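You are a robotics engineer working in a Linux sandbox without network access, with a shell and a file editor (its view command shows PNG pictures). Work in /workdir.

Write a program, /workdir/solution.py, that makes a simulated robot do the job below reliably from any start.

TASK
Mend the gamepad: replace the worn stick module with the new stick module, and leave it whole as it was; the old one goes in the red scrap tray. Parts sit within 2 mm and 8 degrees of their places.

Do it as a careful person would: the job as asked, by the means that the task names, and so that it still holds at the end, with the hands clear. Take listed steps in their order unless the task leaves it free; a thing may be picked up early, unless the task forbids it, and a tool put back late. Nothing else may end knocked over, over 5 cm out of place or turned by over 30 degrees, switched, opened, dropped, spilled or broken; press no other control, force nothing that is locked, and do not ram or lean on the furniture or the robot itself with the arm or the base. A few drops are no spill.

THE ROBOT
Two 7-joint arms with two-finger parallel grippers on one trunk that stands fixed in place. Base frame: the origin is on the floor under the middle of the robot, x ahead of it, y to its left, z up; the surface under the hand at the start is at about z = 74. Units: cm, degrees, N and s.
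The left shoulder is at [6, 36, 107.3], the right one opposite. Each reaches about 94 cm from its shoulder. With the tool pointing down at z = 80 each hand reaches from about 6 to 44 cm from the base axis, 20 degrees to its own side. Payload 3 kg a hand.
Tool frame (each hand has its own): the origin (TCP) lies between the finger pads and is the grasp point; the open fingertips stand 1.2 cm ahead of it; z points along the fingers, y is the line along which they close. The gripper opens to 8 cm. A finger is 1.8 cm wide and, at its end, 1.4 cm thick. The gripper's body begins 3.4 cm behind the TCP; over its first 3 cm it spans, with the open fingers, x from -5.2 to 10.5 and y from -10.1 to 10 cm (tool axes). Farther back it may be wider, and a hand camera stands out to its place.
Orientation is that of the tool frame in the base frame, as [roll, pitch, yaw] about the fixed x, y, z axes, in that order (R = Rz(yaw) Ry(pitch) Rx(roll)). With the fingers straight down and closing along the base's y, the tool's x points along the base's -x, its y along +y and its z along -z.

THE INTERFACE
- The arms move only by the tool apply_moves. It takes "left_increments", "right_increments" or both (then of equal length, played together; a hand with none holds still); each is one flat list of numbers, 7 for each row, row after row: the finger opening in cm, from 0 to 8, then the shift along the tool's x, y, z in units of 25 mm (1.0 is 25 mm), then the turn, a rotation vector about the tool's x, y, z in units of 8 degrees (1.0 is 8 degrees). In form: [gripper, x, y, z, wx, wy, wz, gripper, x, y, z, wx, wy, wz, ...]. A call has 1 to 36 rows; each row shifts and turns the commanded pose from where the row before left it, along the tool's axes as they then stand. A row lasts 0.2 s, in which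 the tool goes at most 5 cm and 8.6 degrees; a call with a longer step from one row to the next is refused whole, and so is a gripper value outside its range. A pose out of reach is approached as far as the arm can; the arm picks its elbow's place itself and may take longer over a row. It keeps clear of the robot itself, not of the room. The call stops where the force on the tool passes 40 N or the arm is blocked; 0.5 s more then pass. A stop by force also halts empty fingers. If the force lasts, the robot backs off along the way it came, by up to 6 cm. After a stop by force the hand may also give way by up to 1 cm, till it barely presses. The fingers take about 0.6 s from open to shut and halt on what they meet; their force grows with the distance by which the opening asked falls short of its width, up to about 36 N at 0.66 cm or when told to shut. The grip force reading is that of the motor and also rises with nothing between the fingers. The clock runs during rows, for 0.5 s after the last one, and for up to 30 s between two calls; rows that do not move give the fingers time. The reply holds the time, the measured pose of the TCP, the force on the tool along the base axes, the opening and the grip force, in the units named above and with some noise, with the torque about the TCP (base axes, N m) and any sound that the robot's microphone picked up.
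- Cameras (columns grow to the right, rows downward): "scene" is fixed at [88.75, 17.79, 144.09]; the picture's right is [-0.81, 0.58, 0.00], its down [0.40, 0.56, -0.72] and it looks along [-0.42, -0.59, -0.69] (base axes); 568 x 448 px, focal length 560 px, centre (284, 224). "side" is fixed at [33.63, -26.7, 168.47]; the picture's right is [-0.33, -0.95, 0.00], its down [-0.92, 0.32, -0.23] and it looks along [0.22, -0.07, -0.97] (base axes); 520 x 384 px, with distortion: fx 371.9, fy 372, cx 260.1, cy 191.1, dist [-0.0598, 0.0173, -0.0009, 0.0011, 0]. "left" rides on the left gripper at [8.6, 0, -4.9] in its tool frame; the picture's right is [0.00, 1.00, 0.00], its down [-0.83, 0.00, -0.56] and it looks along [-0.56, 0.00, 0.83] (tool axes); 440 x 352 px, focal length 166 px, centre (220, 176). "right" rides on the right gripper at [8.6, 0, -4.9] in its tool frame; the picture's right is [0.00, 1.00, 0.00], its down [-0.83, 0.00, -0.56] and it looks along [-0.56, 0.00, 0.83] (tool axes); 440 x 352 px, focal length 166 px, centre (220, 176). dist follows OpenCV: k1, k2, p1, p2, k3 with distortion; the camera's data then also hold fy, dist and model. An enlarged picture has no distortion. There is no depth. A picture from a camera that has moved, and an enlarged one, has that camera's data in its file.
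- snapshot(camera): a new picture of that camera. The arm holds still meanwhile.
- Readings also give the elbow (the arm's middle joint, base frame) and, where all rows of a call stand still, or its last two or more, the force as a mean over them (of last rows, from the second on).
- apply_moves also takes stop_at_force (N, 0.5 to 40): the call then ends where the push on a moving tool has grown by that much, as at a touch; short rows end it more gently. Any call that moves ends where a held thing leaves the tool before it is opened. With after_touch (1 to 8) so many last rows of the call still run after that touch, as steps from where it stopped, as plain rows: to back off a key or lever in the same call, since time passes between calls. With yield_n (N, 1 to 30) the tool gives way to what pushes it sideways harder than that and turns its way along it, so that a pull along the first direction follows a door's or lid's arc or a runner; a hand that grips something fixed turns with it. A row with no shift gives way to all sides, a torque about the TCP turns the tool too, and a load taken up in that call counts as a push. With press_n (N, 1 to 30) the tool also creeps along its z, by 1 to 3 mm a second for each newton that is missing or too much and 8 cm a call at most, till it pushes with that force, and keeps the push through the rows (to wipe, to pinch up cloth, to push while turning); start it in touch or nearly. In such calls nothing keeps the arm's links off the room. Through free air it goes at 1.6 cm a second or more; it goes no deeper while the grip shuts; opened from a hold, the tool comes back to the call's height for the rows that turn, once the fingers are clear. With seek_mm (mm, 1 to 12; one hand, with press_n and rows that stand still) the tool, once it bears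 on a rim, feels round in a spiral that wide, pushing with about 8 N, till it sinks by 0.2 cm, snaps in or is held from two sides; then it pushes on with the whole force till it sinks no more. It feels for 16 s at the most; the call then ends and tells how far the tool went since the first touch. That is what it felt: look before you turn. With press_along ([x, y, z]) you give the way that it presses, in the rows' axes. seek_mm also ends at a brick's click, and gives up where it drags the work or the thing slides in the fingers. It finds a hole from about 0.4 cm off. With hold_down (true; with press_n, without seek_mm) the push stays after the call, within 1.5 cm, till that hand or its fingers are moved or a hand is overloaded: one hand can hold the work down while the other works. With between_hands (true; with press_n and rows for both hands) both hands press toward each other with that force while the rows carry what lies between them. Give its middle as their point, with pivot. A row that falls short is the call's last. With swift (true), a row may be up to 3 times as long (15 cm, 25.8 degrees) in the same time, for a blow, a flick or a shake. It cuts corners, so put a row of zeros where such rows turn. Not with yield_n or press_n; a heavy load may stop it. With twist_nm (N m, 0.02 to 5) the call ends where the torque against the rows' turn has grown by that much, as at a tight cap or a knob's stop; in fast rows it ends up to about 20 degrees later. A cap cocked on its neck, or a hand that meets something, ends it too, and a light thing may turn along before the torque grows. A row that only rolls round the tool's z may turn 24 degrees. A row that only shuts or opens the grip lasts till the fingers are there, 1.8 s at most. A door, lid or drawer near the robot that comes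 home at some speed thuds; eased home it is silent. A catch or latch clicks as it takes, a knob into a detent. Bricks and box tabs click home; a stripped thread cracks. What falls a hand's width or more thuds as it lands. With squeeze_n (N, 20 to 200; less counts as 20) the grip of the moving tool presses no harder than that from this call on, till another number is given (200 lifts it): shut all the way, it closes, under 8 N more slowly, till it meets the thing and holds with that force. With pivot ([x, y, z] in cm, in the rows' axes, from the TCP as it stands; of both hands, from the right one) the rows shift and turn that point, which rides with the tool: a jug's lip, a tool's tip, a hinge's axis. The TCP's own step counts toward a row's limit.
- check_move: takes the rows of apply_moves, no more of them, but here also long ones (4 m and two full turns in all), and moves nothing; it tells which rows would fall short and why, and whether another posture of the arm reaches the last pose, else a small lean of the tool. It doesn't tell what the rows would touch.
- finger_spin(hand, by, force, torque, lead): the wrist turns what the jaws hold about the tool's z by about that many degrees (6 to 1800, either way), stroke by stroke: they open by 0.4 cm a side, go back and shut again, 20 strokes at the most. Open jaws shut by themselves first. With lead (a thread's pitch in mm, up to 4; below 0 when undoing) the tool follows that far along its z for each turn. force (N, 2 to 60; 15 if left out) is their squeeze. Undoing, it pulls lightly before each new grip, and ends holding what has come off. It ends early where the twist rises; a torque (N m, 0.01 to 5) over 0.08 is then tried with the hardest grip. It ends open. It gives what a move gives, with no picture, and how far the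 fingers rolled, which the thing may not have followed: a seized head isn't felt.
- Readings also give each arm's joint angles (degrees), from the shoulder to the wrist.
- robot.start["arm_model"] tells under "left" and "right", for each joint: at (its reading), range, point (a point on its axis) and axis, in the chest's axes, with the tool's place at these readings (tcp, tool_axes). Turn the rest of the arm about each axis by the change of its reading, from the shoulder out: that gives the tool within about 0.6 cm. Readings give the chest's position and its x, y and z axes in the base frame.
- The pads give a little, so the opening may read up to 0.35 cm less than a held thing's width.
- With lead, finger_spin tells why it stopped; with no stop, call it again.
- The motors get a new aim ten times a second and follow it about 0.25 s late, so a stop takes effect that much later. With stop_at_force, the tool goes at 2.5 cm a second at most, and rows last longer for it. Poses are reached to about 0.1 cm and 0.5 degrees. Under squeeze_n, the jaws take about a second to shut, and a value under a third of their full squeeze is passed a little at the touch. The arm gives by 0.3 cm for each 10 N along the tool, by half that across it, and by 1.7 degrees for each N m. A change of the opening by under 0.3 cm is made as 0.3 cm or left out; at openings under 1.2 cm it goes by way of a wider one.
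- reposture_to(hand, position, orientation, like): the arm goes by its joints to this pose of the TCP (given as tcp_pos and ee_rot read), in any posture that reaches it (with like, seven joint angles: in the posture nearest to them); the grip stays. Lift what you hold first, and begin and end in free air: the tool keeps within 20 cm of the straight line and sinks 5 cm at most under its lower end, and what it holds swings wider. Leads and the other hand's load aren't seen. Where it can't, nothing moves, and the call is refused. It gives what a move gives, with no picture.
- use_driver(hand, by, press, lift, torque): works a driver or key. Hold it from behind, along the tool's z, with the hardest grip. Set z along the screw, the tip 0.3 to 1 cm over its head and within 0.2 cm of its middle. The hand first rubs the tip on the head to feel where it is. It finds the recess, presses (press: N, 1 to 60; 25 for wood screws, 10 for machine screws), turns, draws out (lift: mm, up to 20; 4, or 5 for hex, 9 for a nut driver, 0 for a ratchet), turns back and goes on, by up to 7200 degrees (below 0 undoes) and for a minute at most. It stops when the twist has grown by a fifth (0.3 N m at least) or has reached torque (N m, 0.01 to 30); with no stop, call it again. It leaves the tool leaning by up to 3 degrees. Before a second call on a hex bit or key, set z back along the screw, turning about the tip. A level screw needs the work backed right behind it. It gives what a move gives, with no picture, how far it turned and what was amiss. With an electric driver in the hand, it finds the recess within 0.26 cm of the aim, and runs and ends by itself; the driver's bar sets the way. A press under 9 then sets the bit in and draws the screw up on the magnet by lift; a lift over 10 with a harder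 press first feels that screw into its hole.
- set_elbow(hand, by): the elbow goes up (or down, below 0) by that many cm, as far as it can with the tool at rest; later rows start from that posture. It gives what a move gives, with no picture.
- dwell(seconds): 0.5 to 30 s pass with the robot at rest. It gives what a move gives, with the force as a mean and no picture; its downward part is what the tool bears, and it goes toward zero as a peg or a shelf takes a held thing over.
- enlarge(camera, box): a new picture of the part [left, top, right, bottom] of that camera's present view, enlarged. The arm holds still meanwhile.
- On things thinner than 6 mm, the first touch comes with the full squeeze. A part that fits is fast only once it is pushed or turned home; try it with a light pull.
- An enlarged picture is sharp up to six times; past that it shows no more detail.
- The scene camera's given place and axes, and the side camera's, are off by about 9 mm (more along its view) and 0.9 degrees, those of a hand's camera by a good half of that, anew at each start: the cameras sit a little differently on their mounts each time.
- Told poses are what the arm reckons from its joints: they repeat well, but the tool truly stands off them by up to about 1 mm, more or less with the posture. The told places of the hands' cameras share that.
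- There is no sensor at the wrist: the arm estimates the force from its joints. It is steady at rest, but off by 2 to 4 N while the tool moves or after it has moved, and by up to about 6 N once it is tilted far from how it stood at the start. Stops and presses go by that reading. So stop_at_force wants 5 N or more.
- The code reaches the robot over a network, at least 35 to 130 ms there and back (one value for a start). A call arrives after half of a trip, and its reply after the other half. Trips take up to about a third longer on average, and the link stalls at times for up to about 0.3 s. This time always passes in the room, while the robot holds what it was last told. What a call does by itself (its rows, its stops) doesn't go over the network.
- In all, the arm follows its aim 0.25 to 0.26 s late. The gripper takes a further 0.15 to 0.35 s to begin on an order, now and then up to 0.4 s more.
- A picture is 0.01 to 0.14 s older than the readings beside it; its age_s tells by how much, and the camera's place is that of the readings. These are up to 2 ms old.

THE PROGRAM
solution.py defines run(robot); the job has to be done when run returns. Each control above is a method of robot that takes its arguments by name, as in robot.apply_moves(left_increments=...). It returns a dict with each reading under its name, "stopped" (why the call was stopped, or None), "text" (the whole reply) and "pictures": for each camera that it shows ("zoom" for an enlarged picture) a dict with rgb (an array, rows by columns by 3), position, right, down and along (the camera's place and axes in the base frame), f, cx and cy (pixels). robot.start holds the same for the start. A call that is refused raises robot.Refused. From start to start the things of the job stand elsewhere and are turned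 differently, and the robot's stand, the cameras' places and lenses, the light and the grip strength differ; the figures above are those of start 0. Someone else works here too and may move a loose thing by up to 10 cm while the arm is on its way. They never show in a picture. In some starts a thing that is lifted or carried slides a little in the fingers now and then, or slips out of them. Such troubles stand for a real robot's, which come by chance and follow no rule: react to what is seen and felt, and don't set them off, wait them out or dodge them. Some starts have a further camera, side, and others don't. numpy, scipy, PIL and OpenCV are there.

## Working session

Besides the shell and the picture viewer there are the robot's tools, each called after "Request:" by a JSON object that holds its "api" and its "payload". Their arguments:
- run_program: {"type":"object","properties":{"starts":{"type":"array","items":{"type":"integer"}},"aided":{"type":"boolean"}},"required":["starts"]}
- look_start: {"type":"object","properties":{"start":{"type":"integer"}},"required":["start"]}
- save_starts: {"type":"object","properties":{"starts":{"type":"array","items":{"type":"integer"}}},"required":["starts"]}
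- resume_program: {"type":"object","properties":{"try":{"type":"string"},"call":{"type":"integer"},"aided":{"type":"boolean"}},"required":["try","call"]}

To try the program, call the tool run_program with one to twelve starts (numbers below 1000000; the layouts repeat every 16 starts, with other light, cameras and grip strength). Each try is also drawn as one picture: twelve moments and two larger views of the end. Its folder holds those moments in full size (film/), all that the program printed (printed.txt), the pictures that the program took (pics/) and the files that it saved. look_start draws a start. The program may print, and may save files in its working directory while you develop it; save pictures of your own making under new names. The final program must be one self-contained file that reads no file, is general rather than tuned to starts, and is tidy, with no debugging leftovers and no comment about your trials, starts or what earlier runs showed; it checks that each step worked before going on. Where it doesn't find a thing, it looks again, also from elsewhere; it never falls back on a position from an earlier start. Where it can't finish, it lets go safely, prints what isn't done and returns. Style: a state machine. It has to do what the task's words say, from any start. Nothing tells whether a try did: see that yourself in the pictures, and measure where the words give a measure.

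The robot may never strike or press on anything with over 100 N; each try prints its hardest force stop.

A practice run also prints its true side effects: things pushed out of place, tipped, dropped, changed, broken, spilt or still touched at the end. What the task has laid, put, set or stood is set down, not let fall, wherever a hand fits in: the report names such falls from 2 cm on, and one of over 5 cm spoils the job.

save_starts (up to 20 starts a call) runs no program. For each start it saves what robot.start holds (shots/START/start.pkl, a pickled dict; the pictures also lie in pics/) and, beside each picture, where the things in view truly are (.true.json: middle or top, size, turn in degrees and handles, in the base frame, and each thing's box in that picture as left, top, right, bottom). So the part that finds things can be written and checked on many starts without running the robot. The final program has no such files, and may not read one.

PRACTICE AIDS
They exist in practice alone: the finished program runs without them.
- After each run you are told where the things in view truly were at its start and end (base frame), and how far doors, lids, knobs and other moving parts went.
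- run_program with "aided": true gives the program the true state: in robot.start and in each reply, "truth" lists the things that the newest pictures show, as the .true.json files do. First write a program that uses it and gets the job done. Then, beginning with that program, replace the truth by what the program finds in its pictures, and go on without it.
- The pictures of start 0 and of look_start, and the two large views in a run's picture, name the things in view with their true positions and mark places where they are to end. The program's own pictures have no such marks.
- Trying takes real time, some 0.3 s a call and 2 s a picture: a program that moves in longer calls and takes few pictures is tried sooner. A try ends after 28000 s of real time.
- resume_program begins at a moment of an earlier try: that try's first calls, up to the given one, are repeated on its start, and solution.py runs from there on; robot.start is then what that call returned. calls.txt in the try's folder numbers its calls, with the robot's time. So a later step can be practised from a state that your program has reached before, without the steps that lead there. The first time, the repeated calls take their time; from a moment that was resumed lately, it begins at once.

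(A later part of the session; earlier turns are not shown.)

```bash
cd /workdir; cat dev/src/5_bench.py
```

```text
# ------------------------------------------------------------------------------------------ bench

HOVER = 3.5
HIGH = 34.0
PICTURE = np.array([440.0, 352.0])
IN_HAND = (0.1, 0.05, 0.005, 0.5, 1.5, 1.0)
SLID = (0.5, 0.05, 0.5, 1.0, 8.0, 1.0)


def camera_at(x, y, z, yaw, lean):
    """The pose of the hand that puts its camera at this point."""
    return pose(x, y, z, yaw, lean) @ pose(*-CAMERA[:3, 3])


class Bench:
    """What is known of the table and the things on it, and the skills that work on them."""

    def __init__(self, robot):
        self.link = Link(robot)
        self.left, self.right = Hand(self.link, "left", -20.0), Hand(self.link, "right", 45.0)
        self.eye, self.room, self.table = Eye(), None, 74.0
        self.things, self.lost = [], None
        self.lens = robot.start["pictures"]["right"]

    def lying(self, besides=()):
        """The things that lie on the table by themselves."""
        return [thing for thing in self.things
                if thing.host is None and thing.seat is not None and thing not in besides]

    def lose(self, part):
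        """Notes that a part is not where it should be."""
        self.lost, part.fast = part, False
        part.put(part.pose)

    # Looking

    def view(self, picture):
        solids = self.right.solids()
        return View(self.eye, picture, self.right.pose, solids[:1] + solids[-4:])

    def wide_view(self):
        return self.view(self.link.picture("snapshot"))

    def close_view(self, solids, margin):
        """An enlarged picture of the solids and a margin around them."""
        points = np.vstack([solid.points for solid in solids])
        whole = self.view(self.lens)
        pixels = whole.project(points)
        border = margin * whole.focal / whole.in_camera(points.mean(0))[2]
        low, high = np.clip([pixels.min(0) - border, pixels.max(0) + border], 0.0, PICTURE)
        size = PICTURE * np.clip(((high - low) / PICTURE).max(), 1 / 6, 0.99)
        corner = np.clip((low + high - size) / 2, 0.0, PICTURE - size)
        box = [*corner.tolist(), *(corner + size).tolist()]
        return self.view(self.link.picture("enlarge", box=box))

    def in_the_way(self, thing):
        others = self.lying([thing]) + [load for load in self.right.riders if load is not thing]
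        return [solid for other in others for solid in other.solids()]

    def measure(self, thing, view, reach=0.7):
        """Fits the thing to the view and, if it shows there, keeps its pose."""
        found, support = self.eye.fit(thing, [view], reach=reach, others=self.in_the_way(thing))
        if support["all"] > 0.55:
            thing.put(found)
            return support
        return {}

    def search_near(self, thing, view, radius):
        """Matches the thing's colours around its last place, then fits it."""
        before = thing.pose
        reach = radius + thing.extent + 2.0
        span = np.arange(-reach, reach, 0.2 if thing.extent > 3.0 else 0.1)
        xs, ys = before[0, 3] + span, before[1, 3] + span
        scores, yaws = self.eye.search(thing, [view], xs, ys, self.table)
        scores[np.hypot(span[:, None], span) > radius] = -1.0
        self.propose(thing, scores, yaws, xs, ys)
        support = self.measure(thing, view)
        if not support:
            thing.put(before)
        return support

    def propose(self, thing, scores, yaws, xs, ys):
        """Puts the thing at the best score, turned as little as its symmetry allows."""
        row, column = np.unravel_index(np.argmax(scores), scores.shape)
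        yaw = -90.0 if thing.seat is None else yaw_of(thing.pose)
        if thing.symmetry:
            yaw += (yaws[row, column] - yaw + thing.symmetry / 2) % thing.symmetry - thing.symmetry / 2
        thing.put(pose(xs[row], ys[column], self.table, yaw))

    def look(self, thing):
        """Measures a thing that lies near the hand; gives the view and the support of its parts."""
        view = self.close_view(thing.solids(), 1.2)
        support = self.measure(thing, view) or self.search_near(thing, view, 2.5)
        for rise in (0.0, 8.0):
            if not support:
                self.right.move(raised(self.right.pose, rise), 2.0)
                if self.find(thing, self.wide_view(), trusting=False):
                    raise Trouble(f"the {thing.name} has been moved")
        if not support:
            raise Trouble(f"the {thing.name} is not where it was")
        return view, support

    def find(self, thing, view, trusting=True):
        """Looks for the thing all over a wide view, and checks what it finds by enlarging it."""
        xs, ys = np.arange(self.room.edge - 3.0, 96.0, 1 / 3), np.arange(self.room.wall, 15.0, 1 / 3)
        scores, yaws = self.eye.search(thing, [view], xs, ys, self.table)
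        before = thing.pose
        distance = np.hypot(xs[:, None] - before[0, 3], ys - before[1, 3])
        in_place, nearby = (scores[distance < limit].max(initial=0.0) for limit in (0.7, 3.0))
        if trusting and in_place > max(0.3, nearby - 0.03):
            return True
        for other in self.lying([thing]):
            if other.shape is thing.shape:
                scores[np.hypot(xs[:, None] - other.pose[0, 3], ys - other.pose[1, 3]) < 1.5] = -1.0
        grid = np.stack(np.meshgrid(xs, ys, [self.table + 2.0], indexing="ij"), -1).reshape(-1, 3)
        scores -= 0.005 * distance + (self.room.clearance(grid) < 0.5).reshape(scores.shape)
        for _ in range(3):
            self.propose(thing, scores, yaws, xs, ys)
            x, y = thing.pose[:2, 3]
            if self.search_near(thing, self.close_view(thing.solids(), 2.0), 2.0):
                return True
            thing.put(before)
            scores[np.hypot(xs[:, None] - x, ys - y) < 3.0] = -1.0
        return False

    def look_over(self):
        """Looks from above, and from other sides if need be, until every thing is accounted for."""
        missing = self.lying()
        x, y, z = self.room.edge + 26.0, self.room.wall + 30.0, self.table + 42.0
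        for vantage in ((x, y + 5.0, z, 90, -25), (x + 6.0, y, z, 0, -25), (x - 4.0, y + 12.0, z, 30, -20)):
            self.right.set_opening(8.0)
            self.travel(self.right, camera_at(*vantage))
            view = self.wide_view()
            missing = [thing for thing in missing if not self.find(thing, view)]
            if not missing:
                return
        if isinstance(missing[-1], Part):
            self.lose(missing[-1])
        raise Trouble(f"the {missing[-1].name} is nowhere to be seen")

    def look_from(self, point, height, yaw, ahead, aside=0.0):
        """Takes the hand to about this offset from a point; tells whether there was room for it."""
        hand, cloud = self.right, self.right.cloud()
        for lift, share, shift in itertools.product((0.0, 5.0, 10.0), (1.0, 0.0), (0.0, -4.0, 4.0, 8.0)):
            at = pose(*point[:2], self.table + height + lift, yaw) @ pose(ahead + shift, aside * share)
            if hand.reaches(at, 1.0) and self.clearance(cloud, [at])[0] > 3.0:
                self.travel(hand, at)
                return True
        return False

    def views_around(self, point, height, radius):
        """Pictures of the table around a point, from three sides."""
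        region = cylinder("wood", radius, 0.0, 4.0).placed(pose(*point[:2], self.table))
        views = []
        for yaw in (-15.0, 70.0, 150.0, 25.0, 110.0, -60.0):
            if len(views) < 3 and self.look_from(point, height, yaw, -0.2 * height):
                views.append(self.close_view([region], 0.0))
        if len(views) < 2:
            raise Trouble("the place cannot be seen from two sides")
        return views

    def hunt(self, part):
        """The pose of a fallen part: its colour is looked for, then its shape is fitted from close by."""
        def sightings(around, height, radius):
            views = self.views_around(around, height, radius)
            for thing in self.lying([part]):
                self.measure(thing, views[-1])
            points = self.eye.blobs(part, views, [*around[:2], self.table], radius + 1.0, self.in_the_way(part))
            points = [point for point in points if self.room.clearance(point[None])[0] > 0.0]
            return views, sorted(points, key=lambda point: np.hypot(*(point - around)[:2]))

        self.right.set_opening(8.0)
        last, best = part.pose[:3, 3], (None, 0.5)
        for point in [*sightings(last, 24.0, 22.0)[1][:3], last]:
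            views, near = sightings(point, 9.0 + part.extent, part.extent + 2.0)
            best = max(best, self.eye.locate(part, views, near[:2] or [point]), key=lambda tried: tried[1])
            if best[1] > 0.7:
                break
        if best[0] is None:
            raise Trouble(f"the {part.name} has not turned up")
        return best[0]

    def check_load(self):
        """Measures how the load sits in the fingers; tells whether that is how it was taken."""
        hand, load = self.right, self.right.load
        view, others, taken = self.close_view(load.solids(), 0.9), self.in_the_way(load), load.seat
        best, support = self.eye.fit(load, [view], IN_HAND, hand.pose, 0.25, others)
        share = support["all"]
        if share < 0.85:
            for ahead, down in ((0.0, 0.0), (0.0, 0.5), (-0.5, 0.2), (0.5, 0.2)):
                load.put(pose(ahead, 0.0, -down) @ taken, hand)
                found, support = self.eye.fit(load, [view], SLID, hand.pose, 0.4, others)
                if support["all"] > max(share + 0.08, 0.6):
                    best, share = found, support["all"]
        load.put(inverse(hand.pose) @ best if share > 0.5 else taken, hand)
        tilt = np.linalg.norm(turn_between(taken, load.seat))
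        return share > 0.5 and apart(taken, load.seat) < 0.25 and tilt < 3.0

    # Moving

    def clearance(self, cloud, poses, besides=()):
        """How near the cloud comes, at these poses, to the room and to the loose things."""
        points = np.vstack([apply(matrix, cloud) for matrix in poses])
        low = points[points[:, 2] < self.table + 8.0]
        gaps = [solid.distance(low).min(initial=9.0)
                for thing in self.lying(besides) for solid in thing.solids()]
        return np.array([self.room.clearance(points).min(), min(gaps, default=9.0)])

    def travel(self, hand, goal):
        """Goes up as far as the way demands, across, and down to the goal."""
        start, cloud = hand.pose, hand.cloud()
        wanted = np.array([1.5, 0.6 if hand.load else 1.0])
        lower, upper = sorted([start[2, 3], goal[2, 3]])
        routes = []
        for lift in (0.0, 0.5, 1.0, 2.0, 3.0, 4.5, 7.0, 12.0, 20.0, 30.0):
            top = min(min(upper, lower + 9.0) + lift, self.table + HIGH)
            first, last = (raised(end, max(0.0, top - end[2, 3])) for end in (start, goal))
            wanted[0] = min(1.5, self.clearance(cloud, [first, last])[0] - 0.2)
            middle = np.array([self.room.edge + 22.0, self.room.wall + 27.0, top])
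            for stops in ((), (last[:3, 3],), (first[:3, 3],), (middle,)):
                turns = [np.c_[matrix[:, :3], [*stop, 1.0]] for stop in stops for matrix in (first, last)]
                corners = [first, *turns, last]
                poses = [matrix for leg in zip(corners, corners[1:]) for matrix in hand.path(*leg, 1.0, 5.0)]
                spare = (self.clearance(cloud, poses) - wanted).min()
                routes.append((spare, corners))
                if spare >= 0.0:
                    break
            if spare >= 0.0:
                break
        spare, corners = max(routes, key=lambda route: route[0])
        options = {} if spare >= 0.0 else {"stop_at_force": GUARD}
        for corner in [*corners, goal]:
            if apart(hand.pose, corner) > 0.25 or np.linalg.norm(turn_between(hand.pose, corner)) > 1.0:
                hand.swing(corner, 2.0 if hand.load else 3.5, **options)

    def spare_room(self, thing, grasp, place):
        """The clearance that is left over when the right hand has the thing, at that place."""
        at = place @ grasp.at
        if not self.right.reaches(at):
            return -9.0
        cloud = underside(hand_solids(grasp.opening))
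        room, things = self.clearance(cloud, [at, raised(at, HOVER)], [thing.carrier])
        return min(room - 1.0, things - 0.4, 2.0 * (things - 0.4))

    def best_grasp(self, thing, places, grasps):
        """The first grasp with room to spare at all the places, or else the roomiest one that may do."""
        spares = []
        for grasp in grasps:
            spares.append(min(self.spare_room(thing, grasp, place) for place in places))
            if spares[-1] > 0.0:
                break
        return grasps[int(np.argmax(spares))] if max(spares, default=-9.0) > -0.7 else None

    def spots(self, thing, near, yaws, margin, gap, limit=40.0):
        """Places on bare wood for the thing, a gap away from the others; the nearest come first."""
        rims = [solid.points[:32:2] for solid in thing.shape if solid.low < 1.0]
        outline = np.vstack([*rims, *(rims[0][::4] * share for share in (0.2, 0.55)),
                             (rims[0] + np.roll(rims[0], 1, 0))[::4] / 2])
        span = np.arange(-42.0, 42.1, 1.5)
        grid = np.array([(near[0, 3] + x, near[1, 3] + y, self.table + 0.5)
                         for x in span for y in span if np.hypot(x, y) < limit])
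        grid = grid[self.room.bare_around(grid) > margin]
        others = [solid.placed(other.pose) for other in self.lying([thing])
                  for solid in other.shape if solid.low < 1.0]
        found = []
        for yaw in yaws:
            points = (grid[:, None] + apply(pose(yaw=yaw), outline) * [1, 1, 0]).reshape(-1, 3)
            spare = self.room.bare_around(points) - margin
            for solid in others:
                spare = np.minimum(spare, solid.distance(points) - gap)
            found += [pose(x, y, self.table, yaw)
                      for x, y, _ in grid[spare.reshape(-1, len(outline)).min(1) > 0.0]]
        return sorted(found, key=lambda spot: apart(spot, near) + 0.08 * abs(turn_between(near, spot)[2]))

    # Handling

    def approach(self, thing, grasp):
        """Brings the open hand over the thing and measures it from there."""
        self.right.set_opening(grasp.opening)
        self.travel(self.right, raised(thing.pose @ grasp.at, HOVER))
        return self.look(thing.carrier)

    def grip(self, thing, grasp):
        hand, at = self.right, thing.pose @ grasp.at
        hand.move(raised(at, HOVER - 0.7), 1.0)
        hand.settle(raised(at, HOVER - 0.7))
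        hand.move(at, 0.4, stop_at_force=GUARD)
        hand.grasp, self.link.sound = grasp, None
        hand.set_opening(0.0)
        if not hand.holds():
            raise Trouble(f"the fingers did not close on the {thing.name}")

    def take(self, thing):
        thing.put(inverse(self.right.pose) @ thing.pose, self.right)

    def let_go(self):
        hand = self.right
        hand.set_opening(hand.grasp.opening - 0.3)
        hand.move(raised(hand.pose, HOVER), 1.0)

    def set_down(self, place, depth=0.1):
        """Carries the load to the place, lowers it until it stands and lets go."""
        hand, load = self.right, self.right.load
        at = place @ inverse(load.seat)
        self.travel(hand, raised(at, max(1.5, hand.pose[2, 3] - at[2, 3])))
        hand.move(raised(at, 1.5), 0.4, stop_at_force=GUARD)
        hand.touch(raised(at, -depth), 0.15)
        rest = load.pose
        load.put(pose(*rest[:2, 3], place[2, 3], yaw_of(rest)))
        self.let_go()
```

```bash
cd /workdir; cat dev/src/6_job.py
```

```text
# -------------------------------------------------------------------------------------------- job

SURVEY = ((34.0, -34.0, 116.0, 0, -15), (60.0, -36.0, 114.0, 0, -25), (52.0, -10.0, 114.0, -20, -25))
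# Height and yaw of the hand, and how far it stands ahead and aside of the pad.
CALIBRATION = ((27.0, 0, 4.0, 10.0), (27.0, 70, 4.0, -10.0), (22.0, 140, 8.0, 6.0),
               (15.0, 110, 0.0, -4.0), (12.0, 70, 4.0, 0.0), (15.0, 10, 0.0, 4.0))
LEFT_REST = pose(30.0, 30.0, 108.0, -60.0)
HOLD_FORCE = 26.0
MOST_TROUBLES = 10

# What a parking spot should have, best first: bare wood around it, a gap to the other things,
# a limit to its distance, and whether it stays out of the way of the work on the pad.
PARKING = ((3.5, 3.5, 21.0, True), (1.5, 2.6, 27.0, True), (1.0, 2.2, 40.0, True), (1.0, 2.2, 40.0, False))


def way_to_hold(handle):
    """The poses by which the open left hand comes to rest one finger at this place on the pad."""
    finger = twist([0.0, 0.0, 0.0, -6.0, 0.0, 0.0]) @ pose(0.2, -4.7, lean=27.0)
    return [handle @ pose(-back, 0.0, up) @ finger
            for back, up in ((8.0, 14.0), (2.0, 3.5), (0.0, 1.0), (0.0, 0.0))]


class Job(Bench):
    """The state machine. Each state returns the next one; a Trouble leads to recover."""

    def __init__(self, robot):
        super().__init__(robot)
        self.pad = make_pad()
        self.holder, self.tray = Thing("holder", HOLDER, 90), Thing("scrap tray", TRAY, 180)
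        self.caps = [make_cap("right cap", STICKS[0]), make_cap("left cap", STICKS[1])]
        self.covers = [*self.caps, make_disc(), make_plate()]
        self.modules = [make_module("old module", stick) for stick in STICKS]
        self.new, self.worn = make_module("new module", STICKS[0]), None
        for part in self.covers + self.modules:
            part.snap_onto(self.pad)
        self.new.put(pose(z=0.6), self.holder, 0.4)
        self.things = [self.pad, self.holder, self.tray, self.new, *self.covers, *self.modules]
        self.survey_views = []
        self.pad_origin, self.pad_seen, self.part = None, None, None
        self.way_back = []

    def run(self):
        state, troubles = self.clear_hands, 0
        while state is not None:
            try:
                state = state()
            except Trouble as trouble:
                troubles += 1
                print(f"{state.__name__}: {trouble}")
                if state == self.withdraw:
                    break
                state = self.recover if troubles < MOST_TROUBLES else self.withdraw
        for item in self.undone():
            print("not done:", item)

    def undone(self):
        items = [] if self.worn and self.worn.host is self.tray else ["the worn module is not in the tray"]
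        return items + [f"the {part.name} is not on the pad"
                        for part in (self.new, *self.covers) if not part.fast]

    # Getting to know the place

    def clear_hands(self):
        x, y, _ = self.left.pose[:3, 3]
        self.left.move(pose(min(x, 45.0), y + 3.0, 110.0))
        self.left.move(LEFT_REST)
        self.left.set_opening(8.0)
        self.right.swing(pose(38.0, -33.0, 107.0))
        self.right.set_opening(8.0)
        return self.survey

    def survey(self):
        self.survey_views = []
        for vantage in SURVEY:
            self.right.swing(camera_at(*vantage))
            self.survey_views.append(self.wide_view())
        self.map_table()
        return self.feel_table

    def map_table(self):
        self.eye.learn_wood(self.survey_views, self.table)
        xs, ys = np.arange(20.0, 95.0, 1 / 3), np.arange(-70.0, 15.0, 1 / 3)
        for thing in (self.pad, self.holder, self.tray):
            scores, yaws = self.eye.search(thing, self.survey_views, xs, ys, self.table)
            if scores.max() < 0.15:
                raise Trouble(f"the {thing.name} does not show")
            self.propose(thing, scores, yaws, xs, ys)
        self.room = Room(self.survey_views, self.lying(), self.table)

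    def feel_table(self):
        hand, probe, tip = self.right, Thing("probe", DISC, 0), Grasp(pose(z=FINGERTIP), 0.0)
        middle = pose(self.room.edge + 18.0, self.room.wall + 26.0, self.table)
        spot = next((spot for spot in self.spots(probe, middle, (0,), 4.0, 4.0)
                     if self.spare_room(probe, tip, spot) > 0.5), None)
        if spot is None:
            raise Trouble("there is no bare spot on the table")
        hand.set_opening(2.0)
        self.travel(hand, raised(spot, FINGERTIP + 5.0))
        felt = hand.slide(raised(spot, FINGERTIP + 0.6), 0.3, stop_at_force=GUARD)
        if not felt and not hand.touch(raised(spot, FINGERTIP - 4.0), 0.07):
            raise Trouble("the table was not felt")
        self.table = hand.pose[2, 3] - FINGERTIP
        hand.move(raised(hand.pose, 4.0))
        self.map_table()
        return self.calibrate

    def calibrate(self):
        """Finds the camera's place on its mount from views of the pad, first far and then near."""
        pad, views = self.pad, []
        self.right.set_opening(8.0)
        for vantage in CALIBRATION:
            if self.look_from(pad.pose[:3, 3], *vantage):
                views.append(self.close_view(pad.solids(), 2.5 if len(views) < 2 else 1.2))
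                pad.put(self.eye.fit(pad, views, reach=1.2, calibrate=True)[0])
        checks = [self.eye.fit(pad, [view], reach=0.2) for view in views]
        if len(views) < 4 or not all(apart(found, pad.pose) < 0.25 and support.get(self.covers[-1], 0.0) > 0.8
                                     for found, support in checks):
            self.eye.mount = np.zeros(6)
            raise Trouble("the views of the pad do not agree")
        self.pad_origin = self.pad.pose
        self.map_table()
        self.pad.put(self.pad_origin)
        return self.choose

    # Deciding

    def choose(self):
        self.look_over()
        self.follow_pad()
        pad, due = self.pad, self.due()
        if self.worn is None or self.worn.fast:
            self.part = next((part for part in self.covers if part.fast), self.worn)
            if self.part is None:
                return self.tell_worn
            return self.take_off if self.workable(pad.pose, 0.0) else self.move_pad
        if self.worn.host is not self.tray:
            self.part = self.worn
            return self.take_up
        if due is not None:
            self.part = due
            return self.take_up if self.workable(pad.pose, 0.0) else self.move_pad
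        if apart(pad.pose, self.pad_origin) > 2.0 or abs(turn_between(pad.pose, self.pad_origin)[2]) > 10.0:
            return self.return_pad
        return self.inspect

    def due(self):
        """The part that is to be fitted next, once the worn module is in the tray."""
        if self.worn is None or self.worn.host is not self.tray:
            return None
        return next((part for part in (self.new, *self.covers[::-1]) if not part.fast), None)

    def workable(self, place, spare):
        """Whether the hands have room for all that is still to be done, with the pad in this place."""
        pad, old = self.pad, [self.worn] if self.worn else self.modules
        for part in [part for part in self.covers + old if part.fast and old[0].fast]:
            if self.spare_room(pad, part.off_grasp, place @ part.home) < spare / 2:
                return False
            if part.tight:
                way = way_to_hold(place @ part.hold)
                way = self.left.path(LEFT_REST, way[0], 12.0, 90.0)[2:-1] + way
                gaps = self.clearance(underside(hand_solids(8.0)), way, [pad]) - [1.0, 0.4]
                if not (-128.0 < yaw_of(place) < -82.0 and place[0, 3] > 42.0 + spare
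                        and self.left.reaches(way[-1], 2.0 + spare) and gaps.min() > spare / 2):
                    return False
        return all(self.spare_room(pad, part.grasps[0], place @ part.home) > spare / 2
                   for part in self.covers)

    # Moving the pad

    def follow_pad(self):
        """If someone else has moved the pad, the place that it goes back to moves along."""
        if self.pad_seen is not None:
            self.pad_origin = self.pad.pose @ inverse(self.pad_seen) @ self.pad_origin
        self.pad_seen = self.pad.pose

    def move_pad(self):
        yaw = np.clip(yaw_of(self.pad.pose), -120.0, -92.0)
        for spare, gap in ((2.0, 3.5), (1.0, 1.5), (0.4, 0.8)):
            for place in self.spots(self.pad, self.pad.pose, {yaw, -92.0, -106.0, -120.0}, 1.5, gap):
                if self.workable(place, spare):
                    self.carry_pad(place)
                    return self.choose
        raise Trouble("there is no place where both hands get at the pad")

    def return_pad(self):
        places = self.spots(self.pad, self.pad_origin, [yaw_of(self.pad_origin)], 0.3, 0.7)
        if not places:
            raise Trouble("there is no place to put the pad back")
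        self.pad_origin = places[0]
        self.carry_pad(places[0])
        return self.choose

    def carry_pad(self, place):
        grasp = self.best_grasp(self.pad, [self.pad.pose, place], self.pad.grasps)
        if grasp is None:
            raise Trouble("the hand has no room at the pad")
        self.approach(self.pad, grasp)
        self.follow_pad()
        self.grip(self.pad, grasp)
        self.take(self.pad)
        self.pad_seen = None
        self.right.move(raised(self.right.pose, 0.8), 0.3)
        self.set_down(place)
        self.look(self.pad)

    # Taking apart

    def tell_worn(self):
        """The worn module is the one that is not green like the new one."""
        view, _ = self.approach(self.pad, self.pad.grasps[0])
        green, rim = view.votes()["green"], cylinder("green", 0.9, 1.4, 1.4).points[:32]
        rim[:, :2] *= 0.88 / np.abs(rim[:, :2]).max(1, keepdims=True)
        shares = [view.sample(green, apply(part.pose, rim)).mean() for part in self.modules]
        if np.ptp(shares) < 0.5:
            raise Trouble("the two modules look alike")
        self.worn = self.modules[int(np.argmin(shares))]
        self.worn.name, self.worn.shape = "worn module", module("brown")
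        self.new.home = self.worn.home
        return self.choose

    def hold_pad(self, handle):
        hand = self.left
        far, near, over, hold = way_to_hold(handle)
        for goal, step, options in ((far, 3.5, {}), (near, 2.0, {}), (over, 0.4, {"stop_at_force": GUARD})):
            self.way_back.append(hand.pose)
            hand.move(goal, step, **options)
        self.way_back.append(over)
        if not hand.touch(raised(hold, -0.9), 0.1):
            raise Trouble("the left hand found no handle")
        hand.press(HOLD_FORCE, 7, hold_down=True)

    def release_pad(self):
        while self.way_back:
            self.left.move(self.way_back[-1], 0.5 if len(self.way_back) > 3 else 3.5)
            self.way_back.pop()
        self.left.straighten()

    def take_off(self):
        hand, part = self.right, self.part
        self.approach(part, part.off_grasp)
        self.grip(part, part.off_grasp)
        if part.tight:
            self.hold_pad(self.pad.pose @ part.hold)
        gripped = hand.pose
        hand.slide(raised(gripped, 0.9 if part.tight else 0.4), 0.1)
        if self.link.sound == "pop":
            hand.move(raised(gripped, 1.0), 0.2)
        if self.link.sound != "pop":
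            hand.touch(gripped)
            part.tight = True
            raise Trouble(f"the {part.name} did not come off")
        part.fast = False
        part.put(inverse(gripped) @ part.pose, hand)
        self.release_pad()
        hand.move(raised(gripped, part.entry + 0.8), 0.25)
        return self.scrap if part is self.worn else self.park

    def park(self):
        """Sets the load down on a free spot, leaving one for the faceplate if that is still to come."""
        load, plate = self.right.load, self.covers[-1]
        self.check_load()
        with plate.supposed(self.free_spot(plate, plate.pull) if plate.fast and not self.new.fast else None):
            spot = self.free_spot(load, self.right.grasp)
        self.set_down(spot)
        self.look(load)
        return self.choose

    def free_spot(self, part, grasp, yaws=None):
        """A spot where the part can be set down with this grasp, and taken again for fitting."""
        yaws = yaws or [wrapped(yaw_of(self.pad.pose) + turn) for turn in (0, -45, -90, 45, 90)]
        for margin, gap, limit, keep_workable in PARKING:
            for spot in self.spots(part, part.pose, yaws, margin, gap, limit):
                if all(self.right.reaches(spot @ way.at, 3.0) and self.spare_room(part, way, spot) > 0.3
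                       for way in (grasp, part.grasps[0])):
                    with part.supposed(spot):
                        if not keep_workable or self.workable(self.pad.pose, 0.0):
                            return spot
        raise Trouble(f"there is no free spot for the {part.name}")

    def scrap(self):
        hand, worn = self.right, self.worn

        def inside(turn):
            return pose(*self.tray.pose[:2, 3], self.table + 0.4, yaw_of(worn.pose) + turn)

        turn = max(ANY_TURN, key=lambda turn: min(
            self.clearance(hand.cloud(), [raised(inside(turn) @ inverse(worn.seat), 2.0)])[0], 2.5)
            - abs(turn) / 360 + 9 * hand.reaches(inside(turn) @ inverse(worn.seat)))
        self.travel(hand, raised(inside(turn) @ inverse(worn.seat), 3.0))
        self.look(self.tray)
        self.set_down(inside(0))
        self.check_tray()
        return self.choose

    def tray_is_filled(self):
        """Looks into the tray, and takes the worn module to be there if its brown shows."""
        self.right.set_opening(8.0)
        any(self.look_from(self.tray.pose[:3, 3], 11.0, yaw, -2.0) for yaw in (20.0, 70.0, -30.0))
        view, _ = self.look(self.tray)
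        inside = view.silhouette([TRAY_MOUTH.placed(self.tray.pose)], 0) > 0
        filled = np.count_nonzero(view.votes()["brown"][inside] > 0.0) > 0.015 * inside.sum()
        if filled:
            self.worn.put(pose(z=0.4), self.tray)
        return filled

    def check_tray(self):
        if not self.tray_is_filled():
            self.lose(self.worn)
            raise Trouble("the worn module does not show in the tray")

    # Putting together

    def take_up(self):
        hand, part = self.right, self.part
        grasp = self.best_grasp(part, [part.pose], part.grasps)
        if grasp is None:
            return self.drag
        _, support = self.approach(part, grasp)
        if support.get(part, 1.0) < 0.35:
            self.lose(part)
            raise Trouble(f"the {part.name} is not where it was")
        self.grip(part, grasp)
        self.take(part)
        hand.move(raised(hand.pose, 1.2), 0.3)
        if part is self.worn:
            return self.scrap
        return self.fit if part is self.due() and grasp is part.grasps[0] else self.park

    def fit(self):
        hand, pad, part = self.right, self.pad, self.part

        def seated(rise):
            return raised(pad.pose @ part.home @ inverse(part.seat), rise)

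        above = part.entry + 0.8
        if part.shape is PLATE:
            peeks = [seated(above) @ pose(*offset) for offset in ((8.0, 0.0), (0.0, 7.0), (0.0, -7.0))]
            self.travel(hand, max(peeks, key=lambda peek: min(self.clearance(hand.cloud(), [peek])[0], 1.5)))
        else:
            self.travel(hand, seated(above))
        self.look(pad)
        self.travel(hand, seated(above))
        if not self.check_load():
            raise Trouble(f"the {part.name} has shifted in the fingers")
        hand.move(seated(part.entry + 0.4), 0.5)
        hand.settle(seated(part.entry + 0.4))
        self.link.sound = None
        hand.touch(seated(-0.05))
        if hand.pose[2, 3] > seated(0.35)[2, 3]:
            hand.press(8.0, 3, seek_mm=3.0)
        if hand.pose[2, 3] > seated(0.35)[2, 3]:
            raise Trouble(f"the {part.name} did not find its seat")
        for force in (18.0, 30.0):
            if self.link.sound != "snap":
                hand.press(force, 8)
        if self.link.sound != "snap":
            raise Trouble(f"the {part.name} did not snap in")
        part.snap_onto(pad)
        self.let_go()
        self.look(pad)
        return self.choose

    # Putting things right

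    def recover(self):
        hand, load = self.right, self.right.load
        self.release_pad()
        if self.pad_origin is None:
            hand.move(raised(hand.pose, max(0.0, self.table + 25.0 - hand.pose[2, 3])))
            return self.clear_hands
        self.link.call("dwell", seconds=1.5)
        if load and load is self.due() and self.link.sound == "snap":
            load.snap_onto(self.pad)
        elif load and hand.width > 0.25:
            if not hand.holds():
                load.put(raised(load.seat, -1.2), hand)
                hand.grasp = Grasp(inverse(load.seat), hand.width)
            hand.move(raised(hand.pose, max(0.0, self.table + 9.0 - hand.pose[2, 3])), 0.5)
            return self.park
        elif load is self.pad:
            load.put(pose(*load.pose[:2, 3], self.table, yaw_of(load.pose)))
        elif load or self.part and self.part.fast and self.link.sound == "pop":
            self.lose(load or self.part)
        self.link.sound = None
        if hand.opening == 0.0:
            hand.set_opening(hand.grasp.opening)
        if hand.pose[2, 3] < self.table + 8.0:
            hand.move(raised(hand.pose, HOVER), 1.0)
        hand.straighten()
        return self.seek if self.lost else self.choose

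    def seek(self):
        """Finds a part that has fallen, wherever and however it lies."""
        part = self.lost
        if part is self.worn and self.tray_is_filled():
            self.lost = None
            return self.choose
        found = self.hunt(part)
        if tilt_of(found) > 7.0 or found[2, 3] > self.table + 0.25:
            part.put(found)
            return self.rescue
        self.lost = None
        part.put(pose(*found[:2, 3], self.table, yaw_of(found)))
        return self.choose

    def rescue(self):
        """Takes a part that lies awry and stands it on the table, by changing the hand's lean.

        Where the lean falls short of that, the part is laid down so that the next attempt can do it.
        """
        hand, part = self.right, self.lost
        top, options = max(solid.points[:, 2].max() for solid in part.solids()), []
        for grasp, lean in itertools.product(part.grasps, range(-180, 180, 5)):
            taken = grasp.tipped(lean)
            at = part.pose @ taken.at
            if tilt_of(grasp.at) > 1.0 or tilt_of(at) > 48.0 or not hand.reaches(at):
                continue
            rise = max(0.0, self.table + 0.15 - apply(at, underside(hand_solids(taken.opening)))[:, 2].min())
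            taken.at = inverse(part.pose) @ raised(at, rise)
            for attitude in (0, 90, -90, 180, -180):
                kept = np.clip(lean - attitude, -52, 25)
                rest = abs(lean - attitude - kept)
                cost = (rest + 0.3 * tilt_of(at) + 0.3 * abs(kept) + 60.0 * abs(at[2, 1]) + 20.0 * rise
                        + 20.0 * grasp.at[2, 3] + 2.0 * abs(grasp.at[0, 3]))
                if rest < 30.0 and raised(at, rise)[2, 3] < top + FINGERTIP - 0.35:
                    options.append((cost + abs(attitude) * (part is not self.worn), taken, grasp.tipped(kept)))
        options.sort(key=lambda option: option[0])
        taken = self.best_grasp(part, [part.pose], [option[1] for option in options])
        if taken is None:
            return self.drag
        hand.set_opening(taken.opening)
        above = raised(part.pose @ taken.at, HOVER)
        upright = pose(*above[:3, 3], yaw_of(above))
        self.travel(hand, upright)
        self.travel(hand, above)
        self.grip(part, taken)
        hand.grasp = next(option[2] for option in options if option[1] is taken)
        if part.symmetry < 360:
            hand.grasp.at = pose(yaw=180.0 - yaw_of(hand.grasp.at)) @ hand.grasp.at
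        part.put(inverse(hand.grasp.at), hand)
        hand.move(above, 0.3)
        if part.symmetry < 360:
            self.travel(hand, upright)
        if part is self.worn:
            self.lost = None
            return self.scrap
        self.set_down(self.free_spot(part, hand.grasp, [-60.0, -85.0, -35.0]), 0.6)
        return self.seek

    def drag(self):
        """Draws a part that the fingers cannot get around into the open, by pressing on its top."""
        hand, part = self.right, self.lost or self.part
        thing, top = part.carrier, part.shape[-1 if part.symmetry < 360 else 0].high
        flat = pose(*thing.pose[:2, 3], self.table, yaw_of(thing.pose))
        tips = [Grasp(inverse(thing.pose) @ pose(*apply(part.pose, [0, 0, top]), turn, lean) @ pose(z=FINGERTIP), 0.0)
                for lean in (0, 20) for turn in ANY_TURN]
        for spot in self.spots(thing, flat, [yaw_of(flat)], 1.0, 1.0, 15.0):
            goal = pose(*(spot - flat)[:3, 3]) @ thing.pose
            roomy = any(self.spare_room(part, grasp, spot @ inverse(thing.pose) @ part.pose) > 1.0
                        for grasp in part.grasps[:4])
            tip = roomy and self.best_grasp(thing, [thing.pose, goal], tips)
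            if tip:
                break
        else:
            raise Trouble(f"the hand has no room at the {part.name}")
        hand.set_opening(0.6)
        self.travel(hand, raised(thing.pose @ tip.at, HOVER))
        if not hand.touch(raised(thing.pose @ tip.at, -0.5), 0.2):
            raise Trouble(f"the {part.name} was not felt")
        hand.slide(pose(*(spot - flat)[:3, 3]) @ hand.pose, 0.4, press_n=8.0, press_along=hand.down())
        thing.put(goal)
        hand.move(raised(hand.pose, HOVER), 1.0)
        return self.seek if self.lost else self.choose

    # Ending

    def inspect(self):
        """Has a last look into the tray and at the pad."""
        self.check_tray()
        any(self.look_from(self.pad.pose[:3, 3], 13.0, yaw, -2.0) for yaw in (70.0, 20.0, 120.0))
        _, support = self.look(self.pad)
        for part in self.covers:
            part.fast = support.get(part, 0.0) > 0.4
        return self.withdraw

    def withdraw(self):
        """Puts down what may still be held, and takes both hands away."""
        hand = self.right
        with contextlib.suppress(Trouble):
            self.release_pad()
            if hand.load and hand.holds():
                self.set_down(self.free_spot(hand.load, hand.grasp))
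        if hand.load:
            hand.touch(raised(hand.pose, self.table + FINGERTIP - hand.pose[2, 3]), 0.3)
        if hand.opening == 0.0:
            hand.set_opening(hand.grasp.opening)
        hand.move(raised(hand.pose, max(0.0, self.table + 25.0 - hand.pose[2, 3])), 2.0)
        return None


def run(robot):
    Job(robot).run()
```

```bash
cd /workdir; cat dev/debug.py; cat dev/build.sh; cat dev/drop.sh; cat dev/exp/cur.py; cat dev/ed.py; ls runs | tail -40
```

```text
# ---- debug tail
import time as _t
np.set_printoptions(precision=2,suppress=True,linewidth=220)
_S=dict(n=0,job=None,elbow=99,truth=None,calls=0)
def _p(T): return '(%.2f %.2f %.2f y%.1f t%.1f)'%(*T[:3,3],yaw_of(T),np.degrees(np.arccos(np.clip(T[2,2],-1,1))))
_F=open('log.txt','w',buffering=1); _print=print
def _log(*a): _print('  ',*a,file=_F)
def print(*a):
    _print(*a,file=_F)
    if not str(a[0]).startswith('>'): _print('#%d'%_S['calls'],' '.join(map(str,a))[:160])
_TN={'gamepad':('gamepad shell',(0,-2.0)),'faceplate':('faceplate',(0,0)),'holder':('pink parts',(0,0)),'scrap tray':('red scrap',(0,0)),'right cap':('thumb cap',(0,0)),'left cap':('thumb cap',(0,0)),'direction disc':('direction',(0,0)),'new module':('stick module',(0,0)),'worn module':('worn stick',(0,0))}
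def _true(thing,T):
    if not _S['truth']: return ''
    n,o=_TN[thing.name]; mid={'faceplate':.62,'direction disc':.44}.get(thing.name,1.4 if 'module' in thing.name else .85)
    p=apply(T,[*o,mid]); c=[t for t in _S['truth'] if t['name'].startswith(n) and t.get('centre')]
    if not c: return 'T-'
    t=min(c,key=lambda t:np.linalg.norm(np.array(t['centre'])-p)); e=np.array(t['centre'])-p
    return 'T%s y%s t%s'%(e.round(1),t.get('yaw'),t.get('tilt'))
_call=Link.call
def _call2(self,control,**k):
    j=_S['job']
    if FAULT and j and control=='apply_moves' and 'right_increments' in k and j.right.load and j.right.load is not j.pad and j.right.opening==0 and 'press_n' not in k and 'stop_at_force' not in k and _S.get('faults',0)<2 and j.lost is None:
        rng=_S.setdefault('rng',np.random.default_rng(int(abs(j.pad_origin[0,3])*1000)%9973+int(FAULT*1000)))
        rows=np.array(k['right_increments']).reshape(-1,7)
        if np.abs(rows[:,1:]).sum()>0.3 and rng.random()<FAULT:
            i=rng.integers(0,len(rows)); rows=np.vstack([rows,np.zeros((4,7))])[:i+4][:36]; i=min(i,32); rows[i:,0]=min(8,j.right.width+1.2)
            _S['faults']=_S.get('faults',0)+1; print('FAULT',j.right.load.name,_p(j.right.load.pose),'pad',_p(j.pad.pose))
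            self.robot.apply_moves(right_increments=rows.ravel().tolist()); _S['calls']+=1
            k['right_increments']=[0.0]*7*6
    r=_call(self,control,**k); _S['calls']+=1
    if r.get('truth'): _S['truth']=r['truth']
    if j and j.room is not None: _S['elbow']=min(_S['elbow'],self.readings['right_elbow'][1]-j.room.wall)
    if control=='apply_moves':
        side='left' if 'left_increments' in k else 'right'
        h=[l for l in r['text'].split('\n') if not l.startswith(('left_','right_','chest','clock','left j','right j','stops so'))]
        hard=[l for l in h if l.startswith('hardest')]; h=[l for l in h if not l.startswith('hardest')]
        if hard and hard!=_S.get('hard'): _S['hard']=hard; print('HARD',hard[0])
        if VERBOSE>1 or ((h or 'press_n' in k) and VERBOSE):
            _log('#%d'%_S['calls'],side[0],r[side+'_tcp_pos'],r[side+'_ee_rot'],'F',r[side+'_force'],'w',r[side+'_width'],'E',np.round(r[side+'_elbow']).astype(int),np.round(r[side+'_joint angles']).astype(int) if VERBOSE>1 else '',{a:b for a,b in k.items() if a in('press_n','seek_mm')},' | '.join(h).replace('the force on the tool changed by as much as was asked','TOUCH').split('; the commanded')[0][:230])
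    return r
Link.call=_call2
_fit=Eye.fit
def _fit2(self,thing,views,*a,**k):
    T0=thing.pose; T,sup=_fit(self,thing,views,*a,**k)
    if k.get('reach')==0.2 or (a and a[0] is ANYHOW): return T,sup
    _S['n']+=1; v=views[-1]; im=cv2.resize(np.clip(v.rgb*1.25,0,255).astype('u1'),None,fx=2,fy=2,interpolation=cv2.INTER_CUBIC)
    try:
        P,N,C,O=v.outline(thing.solids(T),k.get('others',())); P[0]; sp=v.project(P); sc=v.focal/v.in_camera(P)[:,2]
        sh,cl=v.edges(sp,N,C,max(2.5,0.09*sc.mean()))
        for p,a,b in zip(sp,np.abs(sh/sc),cl): cv2.circle(im,(int(round(2*p[0]+.5)),int(round(2*p[1]+.5))),1,(255,0,0) if b<=0.4 else (255,255,0) if a>0.07 else (0,255,0),-1)
    except Exception as e: pass
    cv2.imwrite('f%03d_%s.jpg'%(_S['n'],thing.name.replace(' ','_')),im[...,::-1])
    d=inverse(T0)@T
    if VERBOSE: _log('f%d'%_S['n'],'HAND' if isinstance(thing.host,Hand) else 'fit',thing.name,_p(T),'d',d[:3,3],turn_between(T0,T).round(1),' '.join('%s %.2f'%(getattr(o,'name',o)[:5],s) for o,s in sup.items()),_true(thing,T),self.mount if k.get('calibrate') else '')
    return T,sup
Eye.fit=_fit2
_loc=Eye.locate
def _loc2(self,thing,views,points):
    t0=_t.process_time(); T,s=_loc(self,thing,views,points); ims=[]
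    for v in views:
        im=np.clip(v.rgb*1.25,0,255).astype('u1')
        for p in v.project(v.outline(thing.solids(T))[0]): cv2.circle(im,(int(round(p[0])),int(round(p[1]))),1,(0,255,0),-1)
        ims.append(im)
    _S['n']+=1; cv2.imwrite('f%03d_locate.jpg'%_S['n'],np.hstack(ims)[...,::-1])
    _log('f%d'%_S['n'],'LOCATE',thing.name,np.array(points),_p(T),'%.2f'%s,_true(thing,T),'cpu %.0f'%(_t.process_time()-t0))
    return T,s
Eye.locate=_loc2
_gr=Bench.grip
def _gr2(self,thing,grasp):
    if self.lost: _log('GRIP',np.round(self.right.reading('joint angles')).astype(int),thing.name,'hand',_p(thing.pose@grasp.at),'rel',_p(grasp.at),'w',grasp.width,'spare %.2f'%self.spare_room(thing,grasp,thing.pose))
    return _gr(self,thing,grasp)
Bench.grip=_gr2
_bl=Eye.blobs
def _bl2(self,*a):
    r=_bl(self,*a); _log('blobs',*r); return r
Eye.blobs=_bl2
def _wrap(name):
    f=getattr(Job,name)
    def g(self):
        _S['job']=self
        if name not in('survey','feel_table'): _save(self,name)
        if name=='recover' and self.right.load and not self.right.holds() and _S['truth']: print('LOST',self.right.load.name,_p(self.right.load.pose),'pad',_p(self.pad.pose))
        if name!='choose' or VERBOSE: print('>',name,self.part.name if self.part else '','#%d'%_S['calls'],'t%.0f'%self.link.readings['clock'],'elb %.0f'%_S['elbow'])
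        return f(self)
    g.__name__=name; setattr(Job,name,g)
for _n in 'survey feel_table calibrate choose move_pad return_pad tell_worn take_off park scrap take_up fit inspect recover seek rescue drag withdraw'.split(): _wrap(_n)

import pickle as _pk, sys as _sys, types as _ty, os as _os
_CONST=dict(SHELL=SHELL,PLATE=PLATE,DISC=DISC,CAP=CAP,HOLDER=HOLDER,TRAY=TRAY)
_G=globals()
def _reg():
    m=_ty.ModuleType(Job.__module__); m.__dict__.update(_G); _sys.modules[Job.__module__]=m
def _save(job,name):
    if not CKPT: return
    class P(_pk.Pickler):
        def persistent_id(s,o):
            if o is job.link.robot: return 'robot'
            if o is job.survey_views and name!='calibrate': return 'empty'
            if o is job.link.readings: return 'readings'
            for k,v in _CONST.items():
                if o is v: return k
    _reg()
    import gzip
    with gzip.open('ck_%03d.pkl'%_S['calls'],'wb',compresslevel=1) as f: P(f).dump((job,name,_S['n']))
def _old(job):
    job.link.still=False
    if hasattr(job,'grasp'): job.right.grasp=job.grasp; job.left.grasp=None; job.lost=None; del job.grasp; job.covers[-1].grasps=make_plate().grasps
def _load(robot,path):
    class U(_pk.Unpickler):
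        def persistent_load(s,k): return robot if k=='robot' else [] if k=='empty' else dict(robot.start) if k=='readings' else _CONST[k]
    _reg(); import gzip
    job,name,_S['n']=U(gzip.open(path,'rb')).load(); _old(job); _S['calls']=int(path[-7:-4]); _S['job']=job
    return job,name
def truth(job,*names):
    r=job.link.call('snapshot',camera='scene')
    for t in r.get('truth',[]):
        if any(n in t['name'] for n in names): print('     T',t['name'],t.get('centre'),t.get('yaw'),t.get('tilt'),t.get('foot_top_z'))
def run(robot):
    if RESUME:
        job,name=_load(robot,RESUME)
        if 'experiment' in _G: return experiment(job)
        job.clear_hands=getattr(job,name); job.run()
    else: Job(robot).run()
    _print('end; elbow gap %.0f; cpu %.0f'%(_S['elbow'],_t.process_time()))
#!/bin/bash
# build.sh [verbosity|final] [checkpoint] [experiment file]
cd /workdir; cat dev/src/[0-9]*.py > solution.py
if [ "$1" != final ]; then echo "VERBOSE=${1:-1}; RESUME='${2:+/workdir/$2}'; CKPT=${CKPT:-1}; FAULT=${FAULT:-0}" >> solution.py; cat dev/debug.py $3 >> solution.py; fi
python -c "import ast;ast.parse(open('solution.py').read())"
#!/bin/bash
# drop.sh checkpoint seed trials names
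cd /workdir; (echo "SEED=$2; TRIALS=$3; NAMES='$4'"; cat dev/exp/e22.py) > dev/exp/cur.py; dev/build.sh 1 $1 dev/exp/cur.py
SEED=2; TRIALS=8; NAMES='direction disc'
def _tr(job,part):
    job.link.call('snapshot',camera='scene')
    n=_TN[part.name][0]
    return [(t['centre'],t.get('tilt')) for t in _S['truth'] if t['name'].startswith(n) and t.get('centre') and np.hypot(*(np.array(t['centre'])-part.pose[:3,3])[:2])<9]
def experiment(job):
    rng=np.random.default_rng(SEED); hand=job.right
    for trial in range(TRIALS):
        parts=[p for p in (*job.covers,job.new,job.worn) if p and not p.fast and p.name in NAMES and p.host is not job.tray]
        part=job.part=parts[trial%len(parts)]
        try:
            grasp=job.best_grasp(part,[part.pose],part.grasps)
            if grasp is None: print('no grasp',part.name); continue
            job.approach(part,grasp); job.grip(part,grasp); job.take(part); hand.move(raised(hand.pose,1.2),0.3)
            start=hand.pose; goal=raised(job.pad.pose@part.home@inverse(part.seat),part.entry+0.8)
            d=(start-goal)[:2,3]; a=np.arctan2(d[1],d[0])+rng.normal()*0.5; r=rng.uniform(0,7)
            off=np.array([np.cos(a),np.sin(a)]); v=rng.choice([0.0,1.0,2.0])
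            p0=pose(*(off*(r+2*v)),0.8*(part.shape is not PLATE))@goal; job.travel(hand,p0)
            rows=np.array(hand.rows([pose(*(-off*v*k))@p0 for k in range(4)])); rows[:,0]=min(8,hand.width+1.2)
            job.link.call('apply_moves',right_increments=rows.ravel().tolist())
            hand.stay(1)
            hand.stay(5)
        except Trouble as t: pass
        n0=_S['calls']; print('DROP',part.name,_tr(job,part))
        state,tr,seq=job.recover,0,[]
        while state!=job.choose and tr<4 and len(seq)<12:
            seq.append(state.__name__[:4])
            try: state=state()
            except Trouble as t: tr+=1; print('  ',state.__name__,str(t)[:90]); state=job.recover
        print('  ->',' '.join(seq),'calls',_S['calls']-n0,_p(part.pose),_tr(job,part))
        if state!=job.choose: print('FAILED'); return
        try: job.look_over()
        except Trouble as t: print('look_over',t); return
M='dev/src/1_models.py'; V='dev/src/2_vision.py'; R='dev/src/3_room.py'; H='dev/src/4_hands.py'; B='dev/src/5_bench.py'; J='dev/src/6_job.py'; D='dev/debug.py'
def sub(f,old,new):
    s=open(f).read(); assert s.count(old)==1,(f,old,s.count(old)); open(f,'w').write(s.replace(old,new))
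def between(f,a,b,new):
    s=open(f).read(); i=s.index(a); j=s.index(b,i) if b else len(s); open(f,'w').write(s[:i]+new+s[j:])
039_start12
039_start13
039_start14
039_start15
039_start6
039_start7
039_start8
039_start9
040_start14
041_start32
041_start33
041_start34
041_start35
041_start36
041_start37
041_start41
041_start42
041_start43
041_start44
041_start46
041_start47
042_start36
043_start47
044_start47
045_start32
046_start48
046_start49
046_start50
046_start51
046_start52
046_start53
047_start49
048_start49
049_start49
050_start49
051_start49
052_start49
053_start49
054_start49
055_start49
```

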